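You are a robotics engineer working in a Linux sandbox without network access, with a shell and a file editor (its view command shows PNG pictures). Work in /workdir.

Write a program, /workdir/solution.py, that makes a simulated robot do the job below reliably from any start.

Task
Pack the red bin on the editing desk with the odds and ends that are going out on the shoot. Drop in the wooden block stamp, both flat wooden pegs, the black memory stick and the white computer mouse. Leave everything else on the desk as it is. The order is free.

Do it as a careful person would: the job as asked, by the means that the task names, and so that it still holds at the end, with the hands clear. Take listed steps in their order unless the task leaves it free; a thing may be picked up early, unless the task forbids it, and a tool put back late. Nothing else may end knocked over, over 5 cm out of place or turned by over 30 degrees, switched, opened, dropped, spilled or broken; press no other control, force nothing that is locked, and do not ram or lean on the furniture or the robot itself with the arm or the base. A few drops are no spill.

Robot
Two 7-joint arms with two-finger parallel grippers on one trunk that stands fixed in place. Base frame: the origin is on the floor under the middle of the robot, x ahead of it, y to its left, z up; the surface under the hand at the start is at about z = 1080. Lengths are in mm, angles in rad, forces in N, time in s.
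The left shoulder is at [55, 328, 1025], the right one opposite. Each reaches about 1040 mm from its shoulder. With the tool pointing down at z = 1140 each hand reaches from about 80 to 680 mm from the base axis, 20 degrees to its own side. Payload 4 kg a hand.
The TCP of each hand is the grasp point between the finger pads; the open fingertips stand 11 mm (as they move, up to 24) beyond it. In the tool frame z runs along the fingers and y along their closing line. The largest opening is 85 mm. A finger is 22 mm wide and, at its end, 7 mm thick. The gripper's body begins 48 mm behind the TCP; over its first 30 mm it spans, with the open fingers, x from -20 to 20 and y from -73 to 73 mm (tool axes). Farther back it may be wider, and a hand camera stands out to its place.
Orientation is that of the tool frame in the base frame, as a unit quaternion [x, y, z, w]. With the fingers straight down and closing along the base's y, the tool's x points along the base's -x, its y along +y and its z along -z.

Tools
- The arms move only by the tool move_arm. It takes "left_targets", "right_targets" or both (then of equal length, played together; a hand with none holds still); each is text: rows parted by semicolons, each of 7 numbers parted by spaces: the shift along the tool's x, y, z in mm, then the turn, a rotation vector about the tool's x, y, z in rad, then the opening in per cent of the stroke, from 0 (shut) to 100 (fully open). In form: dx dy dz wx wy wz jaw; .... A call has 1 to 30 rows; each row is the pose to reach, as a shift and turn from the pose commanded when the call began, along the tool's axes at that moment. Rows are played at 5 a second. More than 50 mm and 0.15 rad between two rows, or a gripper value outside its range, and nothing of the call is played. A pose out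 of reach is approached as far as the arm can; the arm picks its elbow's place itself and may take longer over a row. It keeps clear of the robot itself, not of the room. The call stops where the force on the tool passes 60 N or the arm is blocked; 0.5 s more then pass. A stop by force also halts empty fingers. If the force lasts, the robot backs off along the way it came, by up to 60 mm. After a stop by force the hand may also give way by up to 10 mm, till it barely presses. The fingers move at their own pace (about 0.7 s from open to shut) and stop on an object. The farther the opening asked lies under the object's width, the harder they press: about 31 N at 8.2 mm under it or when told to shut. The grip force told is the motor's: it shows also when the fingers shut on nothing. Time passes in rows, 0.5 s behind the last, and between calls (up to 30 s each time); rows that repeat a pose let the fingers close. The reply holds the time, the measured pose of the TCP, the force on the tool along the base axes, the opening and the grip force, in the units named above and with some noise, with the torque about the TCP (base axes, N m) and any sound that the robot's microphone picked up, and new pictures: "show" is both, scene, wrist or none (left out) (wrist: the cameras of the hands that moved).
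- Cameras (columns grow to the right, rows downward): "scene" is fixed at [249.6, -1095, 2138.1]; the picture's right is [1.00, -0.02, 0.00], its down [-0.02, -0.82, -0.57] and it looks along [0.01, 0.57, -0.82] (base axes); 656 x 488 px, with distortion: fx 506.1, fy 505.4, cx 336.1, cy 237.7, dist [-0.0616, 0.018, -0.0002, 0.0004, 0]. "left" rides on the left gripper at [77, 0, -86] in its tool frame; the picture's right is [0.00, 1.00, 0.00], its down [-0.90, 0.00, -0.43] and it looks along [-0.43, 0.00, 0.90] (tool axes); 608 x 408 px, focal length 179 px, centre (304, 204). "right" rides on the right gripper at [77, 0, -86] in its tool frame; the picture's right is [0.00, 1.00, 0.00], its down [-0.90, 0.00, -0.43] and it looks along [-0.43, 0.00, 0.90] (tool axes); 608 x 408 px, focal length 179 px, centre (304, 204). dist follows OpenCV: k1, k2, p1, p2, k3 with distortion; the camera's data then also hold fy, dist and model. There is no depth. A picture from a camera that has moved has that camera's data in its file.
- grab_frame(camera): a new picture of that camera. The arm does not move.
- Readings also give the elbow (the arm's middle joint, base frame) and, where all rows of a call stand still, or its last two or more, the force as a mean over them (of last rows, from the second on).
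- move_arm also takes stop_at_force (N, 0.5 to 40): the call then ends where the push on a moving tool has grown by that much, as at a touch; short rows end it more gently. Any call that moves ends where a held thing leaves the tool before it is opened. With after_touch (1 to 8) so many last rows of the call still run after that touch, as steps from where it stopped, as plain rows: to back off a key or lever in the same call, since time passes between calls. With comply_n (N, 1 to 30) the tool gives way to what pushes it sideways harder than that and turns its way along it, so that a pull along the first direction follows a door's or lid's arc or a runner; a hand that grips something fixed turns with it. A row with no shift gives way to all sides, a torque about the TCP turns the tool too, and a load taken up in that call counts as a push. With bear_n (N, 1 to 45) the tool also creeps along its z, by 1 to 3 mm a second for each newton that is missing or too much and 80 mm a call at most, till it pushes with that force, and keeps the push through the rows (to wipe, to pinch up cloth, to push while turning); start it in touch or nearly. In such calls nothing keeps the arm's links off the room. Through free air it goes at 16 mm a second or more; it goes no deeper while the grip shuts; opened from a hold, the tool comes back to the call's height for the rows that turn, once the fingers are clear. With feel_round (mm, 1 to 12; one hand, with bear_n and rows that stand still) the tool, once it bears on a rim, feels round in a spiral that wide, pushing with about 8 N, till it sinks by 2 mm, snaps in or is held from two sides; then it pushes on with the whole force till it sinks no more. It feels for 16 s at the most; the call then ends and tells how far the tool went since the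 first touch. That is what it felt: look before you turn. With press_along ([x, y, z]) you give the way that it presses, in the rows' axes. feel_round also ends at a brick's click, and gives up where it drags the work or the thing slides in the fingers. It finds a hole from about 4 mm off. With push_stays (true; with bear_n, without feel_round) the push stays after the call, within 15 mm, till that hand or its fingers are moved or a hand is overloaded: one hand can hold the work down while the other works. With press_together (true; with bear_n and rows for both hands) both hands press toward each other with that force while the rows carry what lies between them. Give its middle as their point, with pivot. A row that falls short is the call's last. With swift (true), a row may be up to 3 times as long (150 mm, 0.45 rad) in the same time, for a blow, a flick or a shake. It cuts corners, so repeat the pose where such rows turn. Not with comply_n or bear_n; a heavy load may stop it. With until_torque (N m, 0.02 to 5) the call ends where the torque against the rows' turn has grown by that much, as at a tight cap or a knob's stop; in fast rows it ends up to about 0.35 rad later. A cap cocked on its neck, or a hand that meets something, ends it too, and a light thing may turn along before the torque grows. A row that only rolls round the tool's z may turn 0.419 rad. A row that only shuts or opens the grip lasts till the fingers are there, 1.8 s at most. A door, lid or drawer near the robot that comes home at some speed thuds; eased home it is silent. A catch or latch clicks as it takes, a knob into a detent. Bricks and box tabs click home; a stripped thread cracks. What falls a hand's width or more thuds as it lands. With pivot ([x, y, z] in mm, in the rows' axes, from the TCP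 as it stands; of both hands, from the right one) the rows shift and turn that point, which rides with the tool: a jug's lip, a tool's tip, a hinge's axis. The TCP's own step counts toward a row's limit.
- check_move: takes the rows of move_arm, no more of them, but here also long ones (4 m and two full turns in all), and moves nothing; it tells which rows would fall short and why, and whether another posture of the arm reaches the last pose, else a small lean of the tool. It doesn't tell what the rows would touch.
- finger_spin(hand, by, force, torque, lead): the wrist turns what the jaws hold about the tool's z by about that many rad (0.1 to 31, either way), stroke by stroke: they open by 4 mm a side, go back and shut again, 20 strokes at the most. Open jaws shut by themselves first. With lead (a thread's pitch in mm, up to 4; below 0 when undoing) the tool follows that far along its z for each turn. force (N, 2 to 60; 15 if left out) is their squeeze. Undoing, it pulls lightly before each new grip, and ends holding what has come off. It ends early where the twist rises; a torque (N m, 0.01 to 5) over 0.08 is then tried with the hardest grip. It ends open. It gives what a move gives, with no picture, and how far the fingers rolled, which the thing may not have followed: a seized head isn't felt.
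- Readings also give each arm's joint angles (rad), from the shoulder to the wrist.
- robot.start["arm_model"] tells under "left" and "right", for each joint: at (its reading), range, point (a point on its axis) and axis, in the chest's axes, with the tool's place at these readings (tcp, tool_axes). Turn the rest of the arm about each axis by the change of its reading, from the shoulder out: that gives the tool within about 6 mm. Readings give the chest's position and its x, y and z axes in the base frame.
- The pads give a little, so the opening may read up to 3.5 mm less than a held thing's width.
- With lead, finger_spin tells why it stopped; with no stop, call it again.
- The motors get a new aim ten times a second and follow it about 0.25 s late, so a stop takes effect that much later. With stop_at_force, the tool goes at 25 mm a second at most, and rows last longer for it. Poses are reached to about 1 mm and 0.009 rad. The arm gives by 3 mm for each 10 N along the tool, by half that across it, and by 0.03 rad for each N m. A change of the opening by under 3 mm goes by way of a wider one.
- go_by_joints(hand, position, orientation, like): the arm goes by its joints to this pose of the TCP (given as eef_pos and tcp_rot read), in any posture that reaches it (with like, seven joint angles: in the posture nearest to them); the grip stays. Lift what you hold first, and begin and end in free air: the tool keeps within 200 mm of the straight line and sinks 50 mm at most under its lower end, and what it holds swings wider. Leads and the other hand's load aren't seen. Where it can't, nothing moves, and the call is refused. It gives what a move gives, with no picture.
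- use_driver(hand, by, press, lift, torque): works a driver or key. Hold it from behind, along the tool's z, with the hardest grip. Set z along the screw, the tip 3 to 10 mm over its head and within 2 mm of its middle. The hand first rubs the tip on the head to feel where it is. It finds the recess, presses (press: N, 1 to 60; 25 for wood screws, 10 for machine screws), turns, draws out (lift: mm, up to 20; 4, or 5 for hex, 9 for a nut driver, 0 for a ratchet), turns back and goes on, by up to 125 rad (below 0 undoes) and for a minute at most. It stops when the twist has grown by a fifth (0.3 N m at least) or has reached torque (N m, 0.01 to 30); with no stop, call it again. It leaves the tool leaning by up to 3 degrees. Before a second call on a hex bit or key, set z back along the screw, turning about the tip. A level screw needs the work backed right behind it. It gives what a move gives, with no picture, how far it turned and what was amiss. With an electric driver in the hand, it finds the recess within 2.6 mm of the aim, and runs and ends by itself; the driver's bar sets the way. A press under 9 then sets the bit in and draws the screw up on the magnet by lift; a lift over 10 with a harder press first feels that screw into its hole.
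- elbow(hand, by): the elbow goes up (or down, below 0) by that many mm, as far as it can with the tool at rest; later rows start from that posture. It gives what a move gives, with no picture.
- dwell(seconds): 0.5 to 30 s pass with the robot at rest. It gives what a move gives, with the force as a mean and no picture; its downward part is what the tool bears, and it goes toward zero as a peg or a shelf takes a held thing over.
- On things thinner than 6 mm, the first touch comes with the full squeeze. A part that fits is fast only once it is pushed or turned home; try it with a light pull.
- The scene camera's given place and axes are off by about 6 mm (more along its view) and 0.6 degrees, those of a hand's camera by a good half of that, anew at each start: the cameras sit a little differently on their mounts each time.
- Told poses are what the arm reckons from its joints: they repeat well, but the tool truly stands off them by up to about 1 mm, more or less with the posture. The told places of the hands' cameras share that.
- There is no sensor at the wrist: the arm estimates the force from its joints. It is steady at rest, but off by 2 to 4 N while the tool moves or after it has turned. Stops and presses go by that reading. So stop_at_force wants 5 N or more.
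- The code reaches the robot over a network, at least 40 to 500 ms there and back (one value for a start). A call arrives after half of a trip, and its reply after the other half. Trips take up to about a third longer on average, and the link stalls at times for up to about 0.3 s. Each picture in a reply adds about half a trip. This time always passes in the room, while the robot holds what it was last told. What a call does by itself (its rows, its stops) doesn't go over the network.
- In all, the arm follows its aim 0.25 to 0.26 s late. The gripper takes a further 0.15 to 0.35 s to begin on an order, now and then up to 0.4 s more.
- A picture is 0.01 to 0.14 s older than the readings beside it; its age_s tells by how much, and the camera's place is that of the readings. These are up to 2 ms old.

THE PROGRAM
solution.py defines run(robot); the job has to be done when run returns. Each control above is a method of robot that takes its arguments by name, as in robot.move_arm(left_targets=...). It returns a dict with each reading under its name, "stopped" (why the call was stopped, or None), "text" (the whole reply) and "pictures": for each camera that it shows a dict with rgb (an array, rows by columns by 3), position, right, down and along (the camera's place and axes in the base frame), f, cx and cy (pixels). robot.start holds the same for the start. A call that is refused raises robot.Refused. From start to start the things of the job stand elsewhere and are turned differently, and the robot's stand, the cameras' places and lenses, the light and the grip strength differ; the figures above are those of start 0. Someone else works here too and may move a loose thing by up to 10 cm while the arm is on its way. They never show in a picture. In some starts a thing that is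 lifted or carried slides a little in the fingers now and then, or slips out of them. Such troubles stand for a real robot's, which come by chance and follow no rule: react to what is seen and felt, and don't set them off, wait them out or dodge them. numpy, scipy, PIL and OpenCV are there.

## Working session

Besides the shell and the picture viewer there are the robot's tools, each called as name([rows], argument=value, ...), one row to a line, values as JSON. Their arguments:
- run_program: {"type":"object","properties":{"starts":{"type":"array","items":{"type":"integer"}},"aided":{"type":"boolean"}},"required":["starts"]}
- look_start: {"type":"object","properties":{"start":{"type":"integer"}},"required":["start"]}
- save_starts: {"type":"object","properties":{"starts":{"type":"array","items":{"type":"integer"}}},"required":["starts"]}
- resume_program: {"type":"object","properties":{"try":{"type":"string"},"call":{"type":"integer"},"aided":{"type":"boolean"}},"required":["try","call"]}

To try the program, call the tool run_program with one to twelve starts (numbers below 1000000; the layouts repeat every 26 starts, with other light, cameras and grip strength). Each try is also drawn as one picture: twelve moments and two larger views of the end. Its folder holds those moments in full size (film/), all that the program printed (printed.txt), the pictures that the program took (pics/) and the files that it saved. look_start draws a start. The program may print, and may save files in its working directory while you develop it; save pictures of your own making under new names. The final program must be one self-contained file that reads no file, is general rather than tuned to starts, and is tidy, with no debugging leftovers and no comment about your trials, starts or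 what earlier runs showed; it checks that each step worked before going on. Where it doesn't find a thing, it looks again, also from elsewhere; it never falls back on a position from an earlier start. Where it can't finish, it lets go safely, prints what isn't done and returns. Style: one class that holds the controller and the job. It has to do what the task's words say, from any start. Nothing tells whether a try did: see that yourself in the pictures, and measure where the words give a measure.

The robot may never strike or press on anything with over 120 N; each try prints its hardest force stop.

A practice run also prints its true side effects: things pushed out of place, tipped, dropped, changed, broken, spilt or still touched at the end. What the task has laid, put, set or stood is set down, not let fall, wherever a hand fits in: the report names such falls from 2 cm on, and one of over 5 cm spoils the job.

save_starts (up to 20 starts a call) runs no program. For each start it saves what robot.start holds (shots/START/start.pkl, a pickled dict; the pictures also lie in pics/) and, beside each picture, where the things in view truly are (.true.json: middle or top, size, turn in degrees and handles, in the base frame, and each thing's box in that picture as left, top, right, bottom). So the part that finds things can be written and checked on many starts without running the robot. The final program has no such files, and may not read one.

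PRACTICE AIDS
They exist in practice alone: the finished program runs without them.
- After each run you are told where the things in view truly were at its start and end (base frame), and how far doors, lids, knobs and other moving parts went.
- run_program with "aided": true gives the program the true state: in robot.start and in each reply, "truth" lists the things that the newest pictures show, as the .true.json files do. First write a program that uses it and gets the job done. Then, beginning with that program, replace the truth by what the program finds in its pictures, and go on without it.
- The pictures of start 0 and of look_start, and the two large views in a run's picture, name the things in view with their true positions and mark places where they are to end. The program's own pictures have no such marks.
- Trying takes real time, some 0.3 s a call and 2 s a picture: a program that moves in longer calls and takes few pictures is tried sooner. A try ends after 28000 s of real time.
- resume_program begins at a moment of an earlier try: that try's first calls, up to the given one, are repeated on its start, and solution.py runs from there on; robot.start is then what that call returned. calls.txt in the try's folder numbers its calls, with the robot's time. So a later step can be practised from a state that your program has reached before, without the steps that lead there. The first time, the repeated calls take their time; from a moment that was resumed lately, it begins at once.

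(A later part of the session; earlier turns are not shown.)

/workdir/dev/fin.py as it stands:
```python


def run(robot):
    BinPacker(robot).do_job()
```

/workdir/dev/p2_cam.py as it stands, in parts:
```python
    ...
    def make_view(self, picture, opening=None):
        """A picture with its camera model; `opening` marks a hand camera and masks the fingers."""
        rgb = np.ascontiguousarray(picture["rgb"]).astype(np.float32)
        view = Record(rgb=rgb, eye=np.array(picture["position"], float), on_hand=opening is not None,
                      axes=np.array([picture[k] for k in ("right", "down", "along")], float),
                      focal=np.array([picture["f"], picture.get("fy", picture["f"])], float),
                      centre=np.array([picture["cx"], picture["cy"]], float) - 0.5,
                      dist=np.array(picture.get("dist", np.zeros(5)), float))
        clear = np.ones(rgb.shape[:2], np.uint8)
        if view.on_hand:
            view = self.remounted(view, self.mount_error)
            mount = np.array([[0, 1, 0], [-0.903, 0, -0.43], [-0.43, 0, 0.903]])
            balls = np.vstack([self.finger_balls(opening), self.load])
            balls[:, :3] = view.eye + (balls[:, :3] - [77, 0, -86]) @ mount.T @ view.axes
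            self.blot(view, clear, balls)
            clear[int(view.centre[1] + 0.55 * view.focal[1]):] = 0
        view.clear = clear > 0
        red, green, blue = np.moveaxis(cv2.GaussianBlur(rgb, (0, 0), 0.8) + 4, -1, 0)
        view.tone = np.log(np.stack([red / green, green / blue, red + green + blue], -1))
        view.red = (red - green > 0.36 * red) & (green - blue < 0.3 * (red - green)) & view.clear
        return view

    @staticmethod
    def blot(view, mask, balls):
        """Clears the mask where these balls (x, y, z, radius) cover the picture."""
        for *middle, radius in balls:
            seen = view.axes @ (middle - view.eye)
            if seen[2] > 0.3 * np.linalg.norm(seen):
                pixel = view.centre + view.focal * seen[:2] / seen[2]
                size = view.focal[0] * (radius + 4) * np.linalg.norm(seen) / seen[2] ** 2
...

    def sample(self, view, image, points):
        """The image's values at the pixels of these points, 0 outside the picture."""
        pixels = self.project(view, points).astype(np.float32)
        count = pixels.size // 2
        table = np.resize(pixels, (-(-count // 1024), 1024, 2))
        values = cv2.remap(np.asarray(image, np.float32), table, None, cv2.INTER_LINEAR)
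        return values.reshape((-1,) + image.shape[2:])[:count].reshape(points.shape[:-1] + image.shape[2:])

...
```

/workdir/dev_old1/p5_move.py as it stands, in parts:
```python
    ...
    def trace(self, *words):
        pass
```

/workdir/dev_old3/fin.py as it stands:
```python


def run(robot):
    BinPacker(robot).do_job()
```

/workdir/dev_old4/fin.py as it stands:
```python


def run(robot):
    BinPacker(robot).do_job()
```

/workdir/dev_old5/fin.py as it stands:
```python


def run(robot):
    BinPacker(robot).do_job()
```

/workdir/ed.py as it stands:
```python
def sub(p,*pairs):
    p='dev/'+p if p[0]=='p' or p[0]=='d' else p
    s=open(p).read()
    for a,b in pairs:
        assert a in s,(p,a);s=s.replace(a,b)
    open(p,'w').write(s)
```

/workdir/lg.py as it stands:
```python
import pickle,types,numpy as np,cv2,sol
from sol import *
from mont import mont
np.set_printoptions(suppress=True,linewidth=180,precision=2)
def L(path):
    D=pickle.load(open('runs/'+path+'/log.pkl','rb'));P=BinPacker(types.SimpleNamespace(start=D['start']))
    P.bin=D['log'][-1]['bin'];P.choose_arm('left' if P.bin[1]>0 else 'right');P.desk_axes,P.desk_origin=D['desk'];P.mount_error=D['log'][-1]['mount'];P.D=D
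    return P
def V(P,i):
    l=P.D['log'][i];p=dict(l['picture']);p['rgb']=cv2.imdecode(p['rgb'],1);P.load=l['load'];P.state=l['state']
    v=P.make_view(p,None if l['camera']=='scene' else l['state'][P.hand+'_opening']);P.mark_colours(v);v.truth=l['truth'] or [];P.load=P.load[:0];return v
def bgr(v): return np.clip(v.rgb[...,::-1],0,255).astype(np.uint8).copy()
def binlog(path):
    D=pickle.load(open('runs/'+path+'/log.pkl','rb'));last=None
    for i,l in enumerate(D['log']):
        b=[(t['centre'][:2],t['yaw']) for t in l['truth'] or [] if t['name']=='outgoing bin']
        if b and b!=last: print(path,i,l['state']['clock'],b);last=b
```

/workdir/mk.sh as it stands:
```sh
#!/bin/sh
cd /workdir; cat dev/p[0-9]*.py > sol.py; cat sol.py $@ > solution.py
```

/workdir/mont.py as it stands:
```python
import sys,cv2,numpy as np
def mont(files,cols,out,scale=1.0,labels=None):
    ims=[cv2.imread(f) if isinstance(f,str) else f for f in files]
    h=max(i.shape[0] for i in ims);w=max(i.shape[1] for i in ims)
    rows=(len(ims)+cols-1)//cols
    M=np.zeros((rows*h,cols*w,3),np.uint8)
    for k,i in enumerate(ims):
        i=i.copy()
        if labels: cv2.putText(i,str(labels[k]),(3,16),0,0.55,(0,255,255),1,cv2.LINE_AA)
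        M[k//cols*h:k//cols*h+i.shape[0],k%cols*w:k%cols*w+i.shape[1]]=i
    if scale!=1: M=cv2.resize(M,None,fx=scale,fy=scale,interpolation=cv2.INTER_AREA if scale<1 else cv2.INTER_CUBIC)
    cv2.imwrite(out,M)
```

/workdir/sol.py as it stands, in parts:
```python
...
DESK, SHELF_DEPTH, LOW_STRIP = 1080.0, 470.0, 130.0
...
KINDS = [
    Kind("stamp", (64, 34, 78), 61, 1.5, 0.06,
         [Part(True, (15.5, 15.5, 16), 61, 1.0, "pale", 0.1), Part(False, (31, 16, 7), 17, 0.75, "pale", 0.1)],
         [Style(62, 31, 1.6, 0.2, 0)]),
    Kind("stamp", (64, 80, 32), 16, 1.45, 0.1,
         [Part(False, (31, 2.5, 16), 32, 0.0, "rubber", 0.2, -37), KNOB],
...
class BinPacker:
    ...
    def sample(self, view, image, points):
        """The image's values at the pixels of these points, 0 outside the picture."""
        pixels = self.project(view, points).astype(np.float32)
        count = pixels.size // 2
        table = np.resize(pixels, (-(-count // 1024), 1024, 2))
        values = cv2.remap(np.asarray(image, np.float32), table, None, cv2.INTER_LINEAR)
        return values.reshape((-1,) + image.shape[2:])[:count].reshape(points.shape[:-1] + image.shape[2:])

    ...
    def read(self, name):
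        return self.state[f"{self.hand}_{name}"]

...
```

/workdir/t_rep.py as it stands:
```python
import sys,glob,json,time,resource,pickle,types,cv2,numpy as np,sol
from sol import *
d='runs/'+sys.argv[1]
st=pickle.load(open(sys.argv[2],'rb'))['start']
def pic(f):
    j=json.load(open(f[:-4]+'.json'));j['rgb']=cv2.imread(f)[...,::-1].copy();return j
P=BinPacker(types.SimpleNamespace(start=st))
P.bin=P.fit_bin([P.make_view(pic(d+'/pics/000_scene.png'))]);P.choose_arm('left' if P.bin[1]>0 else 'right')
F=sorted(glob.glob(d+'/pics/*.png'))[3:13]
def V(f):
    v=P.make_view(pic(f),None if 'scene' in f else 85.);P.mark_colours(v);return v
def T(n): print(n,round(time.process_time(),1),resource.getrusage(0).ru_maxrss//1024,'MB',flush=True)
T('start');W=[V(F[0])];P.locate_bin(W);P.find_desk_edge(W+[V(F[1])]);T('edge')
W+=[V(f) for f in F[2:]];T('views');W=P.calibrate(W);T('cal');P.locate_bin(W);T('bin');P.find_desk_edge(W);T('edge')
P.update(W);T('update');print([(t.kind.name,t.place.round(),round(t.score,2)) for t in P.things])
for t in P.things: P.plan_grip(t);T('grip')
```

```bash
cd /workdir && export OMP_NUM_THREADS=1 && python t_surv.py 021 > v/surv_before.txt; python - <<'E'
from ed import sub
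sub('p2_cam.py',
('''        rgb = np.ascontiguousarray(picture["rgb"]).astype(np.float32)
''','''        rgb = np.ascontiguousarray(picture["rgb"])
'''),
('''np.moveaxis(cv2.GaussianBlur(rgb, (0, 0), 0.8) + 4, -1, 0)''','''self.channels(view, 0.8)'''),
('''    @staticmethod
    def blot(''','''    @staticmethod
    def channels(view, blur):
        """Red, green and blue, smoothed and kept above zero."""
        return np.moveaxis(cv2.GaussianBlur(view.rgb.astype(np.float32), (0, 0), blur) + 4, -1, 0)

    @staticmethod
    def blot('''),
('''        values = cv2.remap(np.asarray(image, np.float32), table, None, cv2.INTER_LINEAR)
''','''        values = cv2.remap(image if image.dtype == np.uint8 else np.float32(image), table, None, cv2.INTER_LINEAR)
'''))
E
grep -n "view.rgb\|view.maps\|self.sample(view, bare" dev/p*.py
```

```text
dev/p2_cam.py:28:        return np.moveaxis(cv2.GaussianBlur(view.rgb.astype(np.float32), (0, 0), blur) + 4, -1, 0)
dev/p2_cam.py:139:        red, green, blue = np.moveaxis(cv2.GaussianBlur(view.rgb, (0, 0), 0.6) + 4, -1, 0)
dev/p2_cam.py:161:        view.maps = {name: np.dstack([*pair, view.clear, box, lit | mat & (name != "dark")])
dev/p3_find.py:32:        inside, outside, around = self.sample(view, view.maps[part.colour], probes[:3])
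dev/p3_find.py:63:        colour, fits, clear, _, bare = np.moveaxis(self.sample(view, view.maps[part.colour], ground), -1, 0)
dev/p3_find.py:172:            self.through += self.sample(view, bare, cells) > 0.5
```

```bash
cd /workdir && export OMP_NUM_THREADS=1 && python - <<'E'
from ed import sub
sub('p2_cam.py',
('''        values = cv2.remap(image if image.dtype == np.uint8 else np.float32(image), table, None, cv2.INTER_LINEAR)
''','''        image = image if image.dtype == np.uint8 else np.asarray(image, np.float32)
        values = cv2.remap(image, table, None, cv2.INTER_LINEAR)
'''),
('np.moveaxis(cv2.GaussianBlur(view.rgb, (0, 0), 0.6) + 4, -1, 0)','self.channels(view, 0.6)'),
('''        view.maps = {name: np.dstack([*pair, view.clear, box, lit | mat & (name != "dark")])
                     .astype(np.float32) for name, pair in maps.items()}
''','''        view.maps = {name: cv2.convertScaleAbs(np.dstack([*pair, view.clear, box, lit | mat & (name != "dark")]),
                                               alpha=100, beta=100) for name, pair in maps.items()}
'''),
('''    @staticmethod
    def edge_map(''','''    def colours_at(self, view, part, points):
        """For each point: the value of the part's colour, and whether it is of that colour, in clear sight,
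        of the bin, and bare desk. The maps hold these as bytes."""
        return self.sample(view, view.maps[part.colour], points) / np.float32(100) - 1

    @staticmethod
    def edge_map('''))
sub('p3_find.py',('self.sample(view, view.maps[part.colour], probes[:3])','self.colours_at(view, part, probes[:3])'),
('self.sample(view, view.maps[part.colour], ground)','self.colours_at(view, part, ground)'))
E
./mk.sh dev/fin.py; awk 'length>120' sol.py; python t_rep.py 022_start2016 runs/021_start1010/log.pkl; python t_surv.py 021 > v/surv_after.txt; cat v/surv_before.txt; echo; cat v/surv_after.txt
```

```text
start 0.4 113 MB
edge 1.4 190 MB
views 1.9 270 MB
cal 3.2 304 MB
bin 4.6 304 MB
edge 5.2 304 MB
update 9.8 340 MB
[('stick', array([ 712., -380.]), np.float64(0.98)), ('mouse', array([ 112., -743.]), np.float64(0.98)), ('peg', array([ 248., -675.]), np.float64(0.97)), ('peg', array([ 610., -160.]), np.float64(0.96)), ('stamp', array([ 661., -153.]), np.float64(0.87))]
grip 10.2 340 MB
grip 10.4 340 MB
grip 10.8 340 MB
grip 11.3 340 MB
grip 11.4 340 MB
021_start1009 6s  false 
021_start1010 5s  false 
021_start1011 5s  3:0.82@[425.  23.] false 
021_start1013 5s  false 
021_start1014 5s  false 
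021_start1015 5s  false 
021_start1016 5s  0:0.78@[-416.  160.] false 
021_start1017 5s  3:0.77@[322.  27.] false 

021_start1009 5s  false stamp0.59@[457. 140.]
021_start1010 5s  false 
021_start1011 5s  3:0.82@[425.  23.] false 
021_start1013 5s  false 
021_start1014 5s  false 
021_start1015 5s  false 
021_start1016 5s  0:0.79@[-416.  160.] false 
021_start1017 5s  3:0.77@[322.  27.] false 
```

```bash
cd /workdir && export OMP_NUM_THREADS=1 && python - <<'E'
from ed import sub
sub('p2_cam.py',
('''    def sample(self, view, image, points):
        """The image's values at the pixels of these points, 0 outside the picture."""''','''    def sample(self, view, image, points, outside=0):
        """The image's values at the pixels of these points, which may lie outside the picture."""'''),
('cv2.remap(image, table, None, cv2.INTER_LINEAR)','cv2.remap(image, table, None, cv2.INTER_LINEAR, borderValue=(outside,) * 4)'),
('view.maps[part.colour], points) / np','view.maps[part.colour], points, 100) / np'))
E
./mk.sh dev/fin.py; python - <<'E'
from lg import *
P=L('021_start1009');v=V(P,3)
print(P.colours_at(v,KINDS[0].parts[0],np.array([[5000.,5000,DESK],[*P.bin[:2],DESK]])))
E
python t_surv.py 021 020; ./mk.sh dev/d3.py dev/r1.py
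```

```text
[[ 0.    0.    0.    0.    0.  ]
 [-0.62  0.    1.    1.    0.  ]]
020_start1001 5s  0:0.80@[-412.  136.] 3:0.60@[293.   2.] false peg0.54@[-160.    7.]
020_start1002 6s  false 
020_start1003 6s  false peg0.52@[-524.  446.]
020_start1004 5s  false 
020_start1005 5s  false 
020_start1006 5s  false 
020_start1007 5s  3:0.72@[438.  25.] false 
020_start1008 6s  false 
021_start1009 6s  false 
021_start1010 5s  false 
021_start1011 5s  3:0.82@[425.  23.] false 
021_start1013 5s  false 
021_start1014 5s  false 
021_start1015 5s  false 
021_start1016 6s  0:0.79@[-416.  160.] false 
021_start1017 5s  3:0.77@[322.  27.] false 
```

run_program(starts=[2013,2016,2039,2065], aided=true)

```text
start 2013: the program ran to its end; ended at 382 s after 131 calls; force stops 0; side effects: none; picture: runs/027_start2013/film.png
truly, at the start (base frame, mm): archive stamp middle [333.0, 565.0, 1119.0], turned 95.0 degrees; outgoing bin middle [468.0, 368.0, 1150.0], turned 138.0 degrees; wooden peg middle [341.0, 653.0, 1083.0], turned 143.0 degrees; memory stick middle [107.0, 660.0, 1084.0], turned -66.0 degrees; computer mouse middle [743.0, 111.0, 1096.0], turned -30.0 degrees; earbud middle [247.0, 772.0, 1085.0], turned 23.0 degrees; keyboard page up key middle [37.0, 753.0, 1091.0], slid to -0.0 (shut 0.0, open 2.0); wooden peg jaw middle [346.0, 649.0, 1090.0], turned to -0.0 degrees (shut 0.0, open 10.0); water bottle middle [58.0, 837.0, 1181.0], turned -45.0 degrees; keyboard delete key middle [-17.0, 807.0, 1091.0], slid to -0.0 (shut 0.0, open 2.0); earphone cord middle [231.0, 898.0, 1082.0]; keyboard equals key middle [-33.0, 823.0, 1091.0], slid to -0.0 (shut 0.0, open 2.0); travel mug middle [457.0, 780.0, 1165.0], turned -45.0 degrees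; keyboard comma key middle [-117.0, 820.0, 1091.0], slid to -0.0 (shut 0.0, open 2.0); editing keyboard middle [-103.0, 845.0, 1085.0], turned -45.0 degrees; travel mug lid middle [457.0, 780.0, 1262.0], turned -45.0 degrees
truly, at the end (base frame, mm): archive stamp middle [420.0, 471.0, 1123.0], turned -86.0 degrees; outgoing bin middle [491.0, 425.0, 1150.0], turned 138.0 degrees; wooden peg middle [582.0, 420.0, 1087.0], turned 103.0 degrees; memory stick middle [482.0, 334.0, 1088.0], turned -168.0 degrees; computer mouse middle [518.0, 480.0, 1097.0], turned 32.0 degrees; wooden peg jaw middle [439.0, 380.0, 1093.0], turned to -0.0 degrees (shut 0.0, open 10.0); wooden peg jaw middle [583.0, 414.0, 1093.0], turned to -0.0 degrees (shut 0.0, open 10.0); chair left armrest middle [501.0, -70.0, 889.0], turned to -0.0 degrees (shut -18.0, open 18.0); travel mug lid middle [457.0, 780.0, 1262.0], turned -45.0 degrees; cue sheet page middle [685.0, 663.0, 1272.0], its own corners [[552.0, 642.0, 1254.0], [678.0, 528.0, 1257.0], [820.0, 686.0, 1275.0], [694.0, 800.0, 1275.0]], 100% lying open; travel mug middle [457.0, 780.0, 1165.0], turned -45.0 degrees; chair seat middle [605.0, -349.0, 707.0], turned to 0.0 degrees (shut 0.0, open 360.0); earbud middle [247.0, 772.0, 1085.0], turned 23.0 degrees
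truly, parts that move: keyboard page up key slides from 0 (shut) to 2 (open) mm: -0 at the start, -0 to -0 on the way, -0 at the end; wooden peg jaw turns from 0 (shut) to 10 (open) degrees: -0 at the start, -0 to -0 on the way, -0 at the end; keyboard delete key slides from 0 (shut) to 2 (open) mm: -0 at the start, -0 to -0 on the way, -0 at the end; keyboard equals key slides from 0 (shut) to 2 (open) mm: -0 at the start, -0 to -0 on the way, -0 at the end; keyboard comma key slides from 0 (shut) to 2 (open) mm: -0 at the start, -0 to -0 on the way, -0 at the end; chair left armrest turns from -18 (shut) to 18 (open) degrees: -0 at the start, -0 to -0 on the way, -0 at the end; chair seat turns from 0 (shut) to 360 (open) degrees: 0 at the start, 0 to 0 on the way, 0 at the end; edit monitor power key slides from 0 (shut) to 2 (open) mm: -0 at the start, -0 to -0 on the way, -0 at the end
107 bin [490.87 423.88   0.83] by 61.1
All five things are in the bin.
pics 27

start 2016: the program ran to its end; ended at 326 s after 128 calls; force stops 0; side effects: none; picture: runs/027_start2016/film.png
truly, at the start (base frame, mm): archive stamp middle [660.0, -153.0, 1119.0], turned 138.0 degrees; outgoing bin middle [382.0, -495.0, 1150.0], turned -135.0 degrees; wooden peg middle [609.0, -161.0, 1083.0], turned 140.0 degrees; wooden peg middle [248.0, -675.0, 1083.0], turned -13.0 degrees; memory stick middle [716.0, -384.0, 1084.0], turned -37.0 degrees; computer mouse middle [111.0, -743.0, 1096.0], turned -120.0 degrees; wooden peg jaw middle [614.0, -165.0, 1090.0], turned to -0.0 degrees (shut 0.0, open 10.0); earbud middle [772.0, -247.0, 1085.0], turned -67.0 degrees; keyboard right key middle [695.0, 21.0, 1091.0], slid to -0.0 (shut 0.0, open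 2.0); keyboard page down key middle [739.0, -23.0, 1091.0], slid to -0.0 (shut 0.0, open 2.0); keyboard page up key middle [753.0, -37.0, 1091.0], slid to -0.0 (shut 0.0, open 2.0); keyboard up key middle [724.0, 21.0, 1091.0], slid to -0.0 (shut 0.0, open 2.0); keyboard down key middle [710.0, 35.0, 1091.0], slid to -0.0 (shut 0.0, open 2.0); keyboard end key middle [753.0, -8.0, 1091.0], slid to -0.0 (shut 0.0, open 2.0); keyboard home key middle [768.0, -23.0, 1091.0], slid to -0.0 (shut 0.0, open 2.0); mixer channel eight pan knob middle [471.0, 449.0, 810.0], turned to -0.0 degrees (shut -135.0, open 135.0)
truly, at the end (base frame, mm): archive stamp middle [409.0, -585.0, 1123.0], turned 101.0 degrees; outgoing bin middle [382.0, -495.0, 1150.0], turned -135.0 degrees; wooden peg middle [321.0, -531.0, 1087.0], turned 115.0 degrees; wooden peg middle [476.0, -505.0, 1087.0], turned 10.0 degrees; memory stick middle [486.0, -454.0, 1088.0], turned -1.0 degrees; computer mouse middle [374.0, -419.0, 1097.0], turned -32.0 degrees; wooden peg jaw middle [324.0, -537.0, 1093.0], turned to -0.0 degrees (shut 0.0, open 10.0); wooden peg jaw middle [469.0, -506.0, 1093.0], turned to -0.0 degrees (shut 0.0, open 10.0); mixer channel eight pan knob middle [471.0, 449.0, 810.0], turned to -0.0 degrees (shut -135.0, open 135.0); mixer channel nine pan knob middle [490.0, 429.0, 810.0], turned to -0.0 degrees (shut -135.0, open 135.0); mixer channel eight fader middle [413.0, 391.0, 782.0], slid to 30.0 (shut 0.0, open 60.0); mixer channel seven pan knob middle [451.0, 468.0, 810.0], turned to -0.0 degrees (shut -135.0, open 135.0); mixer channel ten pan knob middle [509.0, 410.0, 810.0], turned to -0.0 degrees (shut -135.0, open 135.0); mixer channel ten fader middle [452.0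, 352.0, 782.0], slid to 30.0 (shut 0.0, open 60.0); mixer channel six pan knob middle [432.0, 487.0, 810.0], turned to -0.0 degrees (shut -135.0, open 135.0); mixer channel eight bass knob middle [494.0, 472.0, 820.0], turned to -0.0 degrees (shut -135.0, open 135.0)
truly, parts that move: wooden peg jaw turns from 0 (shut) to 10 (open) degrees: -0 at the start, -0 to -0 on the way, -0 at the end; keyboard right key slides from 0 (shut) to 2 (open) mm: -0 at the start, -0 to -0 on the way, -0 at the end; keyboard page down key slides from 0 (shut) to 2 (open) mm: -0 at the start, -0 to -0 on the way, -0 at the end; keyboard page up key slides from 0 (shut) to 2 (open) mm: -0 at the start, -0 to -0 on the way, -0 at the end; keyboard up key slides from 0 (shut) to 2 (open) mm: -0 at the start, -0 to -0 on the way, -0 at the end; keyboard down key slides from 0 (shut) to 2 (open) mm: -0 at the start, -0 to -0 on the way, -0 at the end; keyboard end key slides from 0 (shut) to 2 (open) mm: -0 at the start, -0 to -0 on the way, -0 at the end; keyboard home key slides from 0 (shut) to 2 (open) mm: -0 at the start, -0 to -0 on the way, -0 at the end
All five things are in the bin.
pics 26

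start 2039: the program ran to its end; ended at 358 s after 132 calls; force stops 0; side effects: none; picture: runs/027_start2039/film.png
truly, at the start (base frame, mm): archive stamp middle [333.0, 565.0, 1119.0], turned 95.0 degrees; outgoing bin middle [468.0, 368.0, 1150.0], turned 138.0 degrees; wooden peg middle [341.0, 653.0, 1083.0], turned 143.0 degrees; memory stick middle [107.0, 660.0, 1084.0], turned -66.0 degrees; computer mouse middle [743.0, 111.0, 1096.0], turned -30.0 degrees; earbud middle [247.0, 772.0, 1085.0], turned 23.0 degrees; keyboard page up key middle [37.0, 753.0, 1091.0], slid to -0.0 (shut 0.0, open 2.0); wooden peg jaw middle [346.0, 649.0, 1090.0], turned to -0.0 degrees (shut 0.0, open 10.0); keyboard right key middle [-21.0, 695.0, 1091.0], slid to -0.0 (shut 0.0, open 2.0); water bottle middle [58.0, 837.0, 1181.0], turned -45.0 degrees; earphone cord middle [231.0, 898.0, 1082.0]; travel mug middle [457.0, 780.0, 1165.0], turned -45.0 degrees; editing keyboard middle [-103.0, 845.0, 1085.0], turned -45.0 degrees; travel mug lid middle [457.0, 780.0, 1262.0], turned -45.0 degrees; workstation tower middle [192.0, 990.0, 1204.0], turned -25.0 degrees; keyboard letter m key middle [-130.0, 834.0, 1091.0], slid to -0.0 (shut 0.0, open 2.0)
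truly, at the end (base frame, mm): archive stamp middle [377.0, 374.0, 1123.0], turned 70.0 degrees; outgoing bin middle [468.0, 368.0, 1150.0], turned 138.0 degrees; wooden peg middle [452.0, 275.0, 1087.0], turned -168.0 degrees; wooden peg middle [529.0, 292.0, 1087.0], turned -83.0 degrees; memory stick middle [454.0, 452.0, 1088.0], turned 168.0 degrees; computer mouse middle [558.0, 372.0, 1097.0], turned -15.0 degrees; wooden peg jaw middle [459.0, 276.0, 1093.0], turned to -0.0 degrees (shut 0.0, open 10.0); wooden peg jaw middle [528.0, 299.0, 1093.0], turned to -0.0 degrees (shut 0.0, open 10.0); chair left armrest middle [501.0, -70.0, 889.0], turned to -0.0 degrees (shut -18.0, open 18.0); travel mug lid middle [457.0, 780.0, 1262.0], turned -45.0 degrees; chair seat middle [605.0, -349.0, 707.0], turned to 0.0 degrees (shut 0.0, open 360.0); cue sheet page middle [685.0, 663.0, 1272.0], its own corners [[552.0, 642.0, 1254.0], [678.0, 528.0, 1257.0], [820.0, 686.0, 1275.0], [694.0, 800.0, 1275.0]], 100% lying open
truly, parts that move: keyboard page up key slides from 0 (shut) to 2 (open) mm: -0 at the start, -0 to -0 on the way, -0 at the end; wooden peg jaw turns from 0 (shut) to 10 (open) degrees: -0 at the start, -0 to -0 on the way, -0 at the end; keyboard right key slides from 0 (shut) to 2 (open) mm: -0 at the start, -0 to -0 on the way, -0 at the end; keyboard letter m key slides from 0 (shut) to 2 (open) mm: -0 at the start, -0 to -0 on the way, -0 at the end; chair left armrest turns from -18 (shut) to 18 (open) degrees: -0 at the start, -0 to -0 on the way, -0 at the end; chair seat turns from 0 (shut) to 360 (open) degrees: 0 at the start, 0 to 0 on the way, 0 at the end; edit monitor power key slides from 0 (shut) to 2 (open) mm: -0 at the start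, -0 to -0 on the way, -0 at the end; wooden peg jaw turns from 0 (shut) to 10 (open) degrees: -0 at the start, -0 to -0 on the way, -0 at the end
All five things are in the bin.
pics 26

start 2065: the program ran to its end; ended at 354 s after 129 calls; force stops 0; side effects: none; picture: runs/027_start2065/film.png
truly, at the start (base frame, mm): archive stamp middle [333.0, 565.0, 1119.0], turned 95.0 degrees; outgoing bin middle [468.0, 368.0, 1150.0], turned 138.0 degrees; wooden peg middle [341.0, 653.0, 1083.0], turned 143.0 degrees; wooden peg middle [605.0, 221.0, 1083.0], turned 17.0 degrees; memory stick middle [107.0, 660.0, 1084.0], turned -66.0 degrees; computer mouse middle [743.0, 111.0, 1096.0], turned -30.0 degrees; wooden peg jaw middle [598.0, 219.0, 1090.0], turned to -0.0 degrees (shut 0.0, open 10.0); desk top middle [769.0, 420.0, 1057.0], slid to -0.0 (shut -140.0, open 60.0); wooden peg jaw middle [346.0, 649.0, 1090.0], turned to -0.0 degrees (shut 0.0, open 10.0); chair left armrest middle [501.0, -70.0, 889.0], turned to -0.0 degrees (shut -18.0, open 18.0); mouse mat middle [807.0, 97.0, 1081.0], turned -53.0 degrees; cue sheet page middle [685.0, 663.0, 1272.0], its own corners [[552.0, 642.0, 1255.0], [678.0, 528.0, 1258.0], [820.0, 686.0, 1275.0], [694.0, 800.0, 1275.0]], 100% lying open; chair seat middle [605.0, -349.0, 707.0], turned to 0.0 degrees (shut 0.0, open 360.0); travel mug middle [457.0, 780.0, 1165.0], turned -45.0 degrees
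truly, at the end (base frame, mm): archive stamp middle [422.0, 422.0, 1123.0], turned -14.0 degrees; outgoing bin middle [468.0, 368.0, 1150.0], turned 138.0 degrees; wooden peg middle [470.0, 269.0, 1087.0], turned -165.0 degrees; wooden peg middle [526.0, 440.0, 1087.0], turned 90.0 degrees; memory stick middle [369.0, 356.0, 1088.0], turned -179.0 degrees; computer mouse middle [566.0, 366.0, 1097.0], turned 6.0 degrees; wooden peg jaw middle [476.0, 270.0, 1093.0], turned to -0.0 degrees (shut 0.0, open 10.0); wooden peg jaw middle [526.0, 434.0, 1093.0], turned to -0.0 degrees (shut 0.0, open 10.0); chair left armrest middle [501.0, -70.0, 889.0], turned to -0.0 degrees (shut -18.0, open 18.0); chair seat middle [605.0, -349.0, 707.0], turned to 0.0 degrees (shut 0.0, open 360.0); travel mug lid middle [457.0, 780.0, 1262.0], turned -45.0 degrees; cue sheet page middle [685.0, 663.0, 1272.0], its own corners [[552.0, 642.0, 1254.0], [678.0, 528.0, 1257.0], [820.0, 686.0, 1275.0], [694.0, 800.0, 1275.0]], 100% lying open
truly, parts that move: wooden peg jaw turns from 0 (shut) to 10 (open) degrees: -0 at the start, -0 to -0 on the way, -0 at the end; desk top slides from -140 (shut) to 60 (open) mm: -0 at the start, -0.3 to -0 on the way, -0.3 at the end; wooden peg jaw turns from 0 (shut) to 10 (open) degrees: -0 at the start, -0 to -0 on the way, -0 at the end; chair left armrest turns from -18 (shut) to 18 (open) degrees: -0 at the start, -0 to -0 on the way, -0 at the end; chair seat turns from 0 (shut) to 360 (open) degrees: 0 at the start, 0 to 0 on the way, 0 at the end; wooden peg jaw turns from 0 (shut) to 10 (open) degrees: -0 at the start, -0 to -0 on the way, -0 at the end; edit monitor power key slides from 0 (shut) to 2 (open) mm: -0 at the start, -0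 to -0 on the way, -0 at the end; keyboard page up key slides from 0 (shut) to 2 (open) mm: -0 at the start, -0 to -0 on the way, -0 at the end
All five things are in the bin.
pics 26
```

```bash
cd /workdir && export OMP_NUM_THREADS=1 && python - <<'E'
from lg import *
import re,glob
binlog('027_start2013')
o=open('runs/027_start2013/trace.txt').read().split('\n');k=[i for i,l in enumerate(o) if 'by 61' in l][0]
print('\n'.join(l[:150] for l in o[k-9:k+2]))
for f in sorted(glob.glob('runs/027*/trace.txt')):
    t=open(f).read();g=[int(x) for x in re.findall(r'travel .* gap (-?\d+)',t)];e=[int(x) for x in re.findall(r'elbow off (\d+)',t)]
    print(f,sorted(g)[:5],sorted(e)[-3:],t.count('False'))
E
```

```text
027_start2013 0 11.2 [([468.0, 368.0], 138.0)]
027_start2013 11 87.5 [([491.0, 425.0], 138.0)]
70 grip stick4@[105. 666.]/109 0.97 o46 [ 0.17 -0.01  0.07 -0.   -0.58  0.66] gap 22 cost 0.0
88 travel [ 106.45  661.26 1194.38    0.06    0.02    1.9 ] gap 30 True miss [0.55 0.56 0.02 0.01 0.   0.  ] elbow off 3 [-0.892, 0.005, 0.52, 1.381, 
pic 11
88 seen stick4@[105. 667.]/113 0.91 peg3@[341. 653.]/142 0.62 | stamp0@[333. 565.]/94 0.98 mouse6@[743. 110.]/150 0.98 peg3@[605. 219.]/17 0.96 peg3@[
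88 aim stick4@[105. 666.]/109 0.97 True gap 21
96 touch -3.7 opening 46.4
99 close stick4@[105. 667.]/113 0.91 True 18.0
107 travel [ 358.87  357.24 1300.      0.03   -0.35    0.62] gap 32 True miss [0.17 0.24 0.3  0.   0.01 0.  ] elbow off 7 [-0.243, -0.188, -0.098, 1.2
pic 12
107 bin [490.87 423.88   0.83] by 61.1
111 travel [ 383.38  400.48 1300.      0.07   -0.34    0.74] gap 50 True miss [0.18 0.22 0.1  0.   0.   0.  ] elbow off 2 [-0.271, -0.127, -0.038, 1.2
runs/027_start2013/trace.txt [19, 24, 27, 27, 27] [40, 42, 42] 0
runs/027_start2016/trace.txt [19, 23, 23, 24, 24] [49, 55, 56] 0
runs/027_start2039/trace.txt [8, 18, 20, 20, 24] [42, 55, 125] 0
runs/027_start2065/trace.txt [3, 20, 21, 22, 25] [37, 41, 55] 0
```

```bash
cd /workdir && grep -n -B3 -A6 "elbow off 125" runs/027_start2039/trace.txt | cut -c1-230; grep -n -E "travel .* gap [0-9] " -B1 -A3 runs/027_start20{39,65}/trace.txt | cut -c14-240 | head -20; for f in runs/02[01]*/trace.txt; do grep -o "elbow off [0-9]*" $f | awk '{print $3}' | sort -n | tail -1; done | tr '\n' ' '
```

```text
22-pic 6
23-42 travel [ 244.07  641.59 1310.      0.3    -0.18    1.04] gap 79 True miss [0.03 0.19 0.3  0.   0.   0.  ] elbow off 30 [-0.145, -0.087, 0.775, 1.11, 0.099, 1.745, -0.072]
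24-pic 7
25:46 travel [  89.16  628.49 1310.      0.35   -0.03    1.47] gap 103 True miss [0.86 0.89 0.5  0.   0.   0.  ] elbow off 125 [-0.288, -0.311, 0.642, 1.227, 0.377, 1.833, -0.382]
26-50 joints True [-1.48  0.    0.    0.92  0.    1.86 -0.  ] off 0.29 at [  88.5  627.4 1310.4]
27-50 elbow [115. -48.  12.] -> [-13.   0.   1.] 4.5s None [-1.709, -0.185, -0.15, 1.21, -0.054, 1.761, 0.061]
28-pic 8
29-55 travel [ 293.13  518.84 1310.      0.22   -0.27    0.68] gap 84 True miss [0.63 0.16 1.   0.   0.   0.  ] elbow off 55 [-1.419, -0.204, -0.456, 1.197, -0.188, 1.782, 0.204]
30-57 joints True [-0.68  0.    0.    0.92  0.    1.86  0.  ] off 0.28 at [ 292.5  518.7 1311. ]
31-57 elbow [-40.  37.   3.] -> [-8. 10.  1.] 2.3s None [-0.918, -0.182, -0.148, 1.204, -0.061, 1.765, 0.066]
t2039/trace.txt-108-288 grip peg3@[607. 220.]/17 0.84 o56 [0.43 0.8  0.81 0.08 6.62 0.44] gap 7 cost 11.6
t2039/trace.txt:109:302 travel [ 598.75  180.69 1196.91    0.76   -0.29    1.1 ] gap 8 True miss [0.25 0.19 0.11 0.   0.01 0.  ] elbow off 19 [0.62, 0.709, -0.136, 0.658, 0.923, 1.951, -1.553]
t2039/trace.txt-110-pic 23
t2039/trace.txt-111-302 seen peg3@[605. 222.]/17 0.96 | 
t2039/trace.txt-112-302 aim peg3@[607. 220.]/17 0.84 True gap 5

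t2065/trace.txt-105-288 grip peg3@[605. 220.]/17 0.96 o56 [0.12 0.8  0.73 0.1  7.73 0.17] gap 7 cost 11.9
t2065/trace.txt:106:303 travel [ 607.47  202.7  1198.07    0.69   -0.25    1.09] gap 3 True miss [0.77 0.4  0.37 0.   0.01 0.  ] elbow off 13 [0.565, 0.696, -0.082, 0.62, 0.819, 1.934, -1.466]
t2065/trace.txt-107-pic 23
t2065/trace.txt-108-303 seen peg3@[605. 219.]/18 0.97 | 
t2065/trace.txt-109-303 aim peg3@[605. 220.]/17 0.96 True gap 8
63 56 68 71 37 53 59 55 51 54 52 75 55 143 34 57 
```

```bash
cd /workdir && ./mk.sh dev/fin.py && python -c "import solution" && awk 'length>120' solution.py; cp solution.py final_v2.py; md5sum solution.py
```

```text
872823084be33fc296b389f2dbd932e8  solution.py
```

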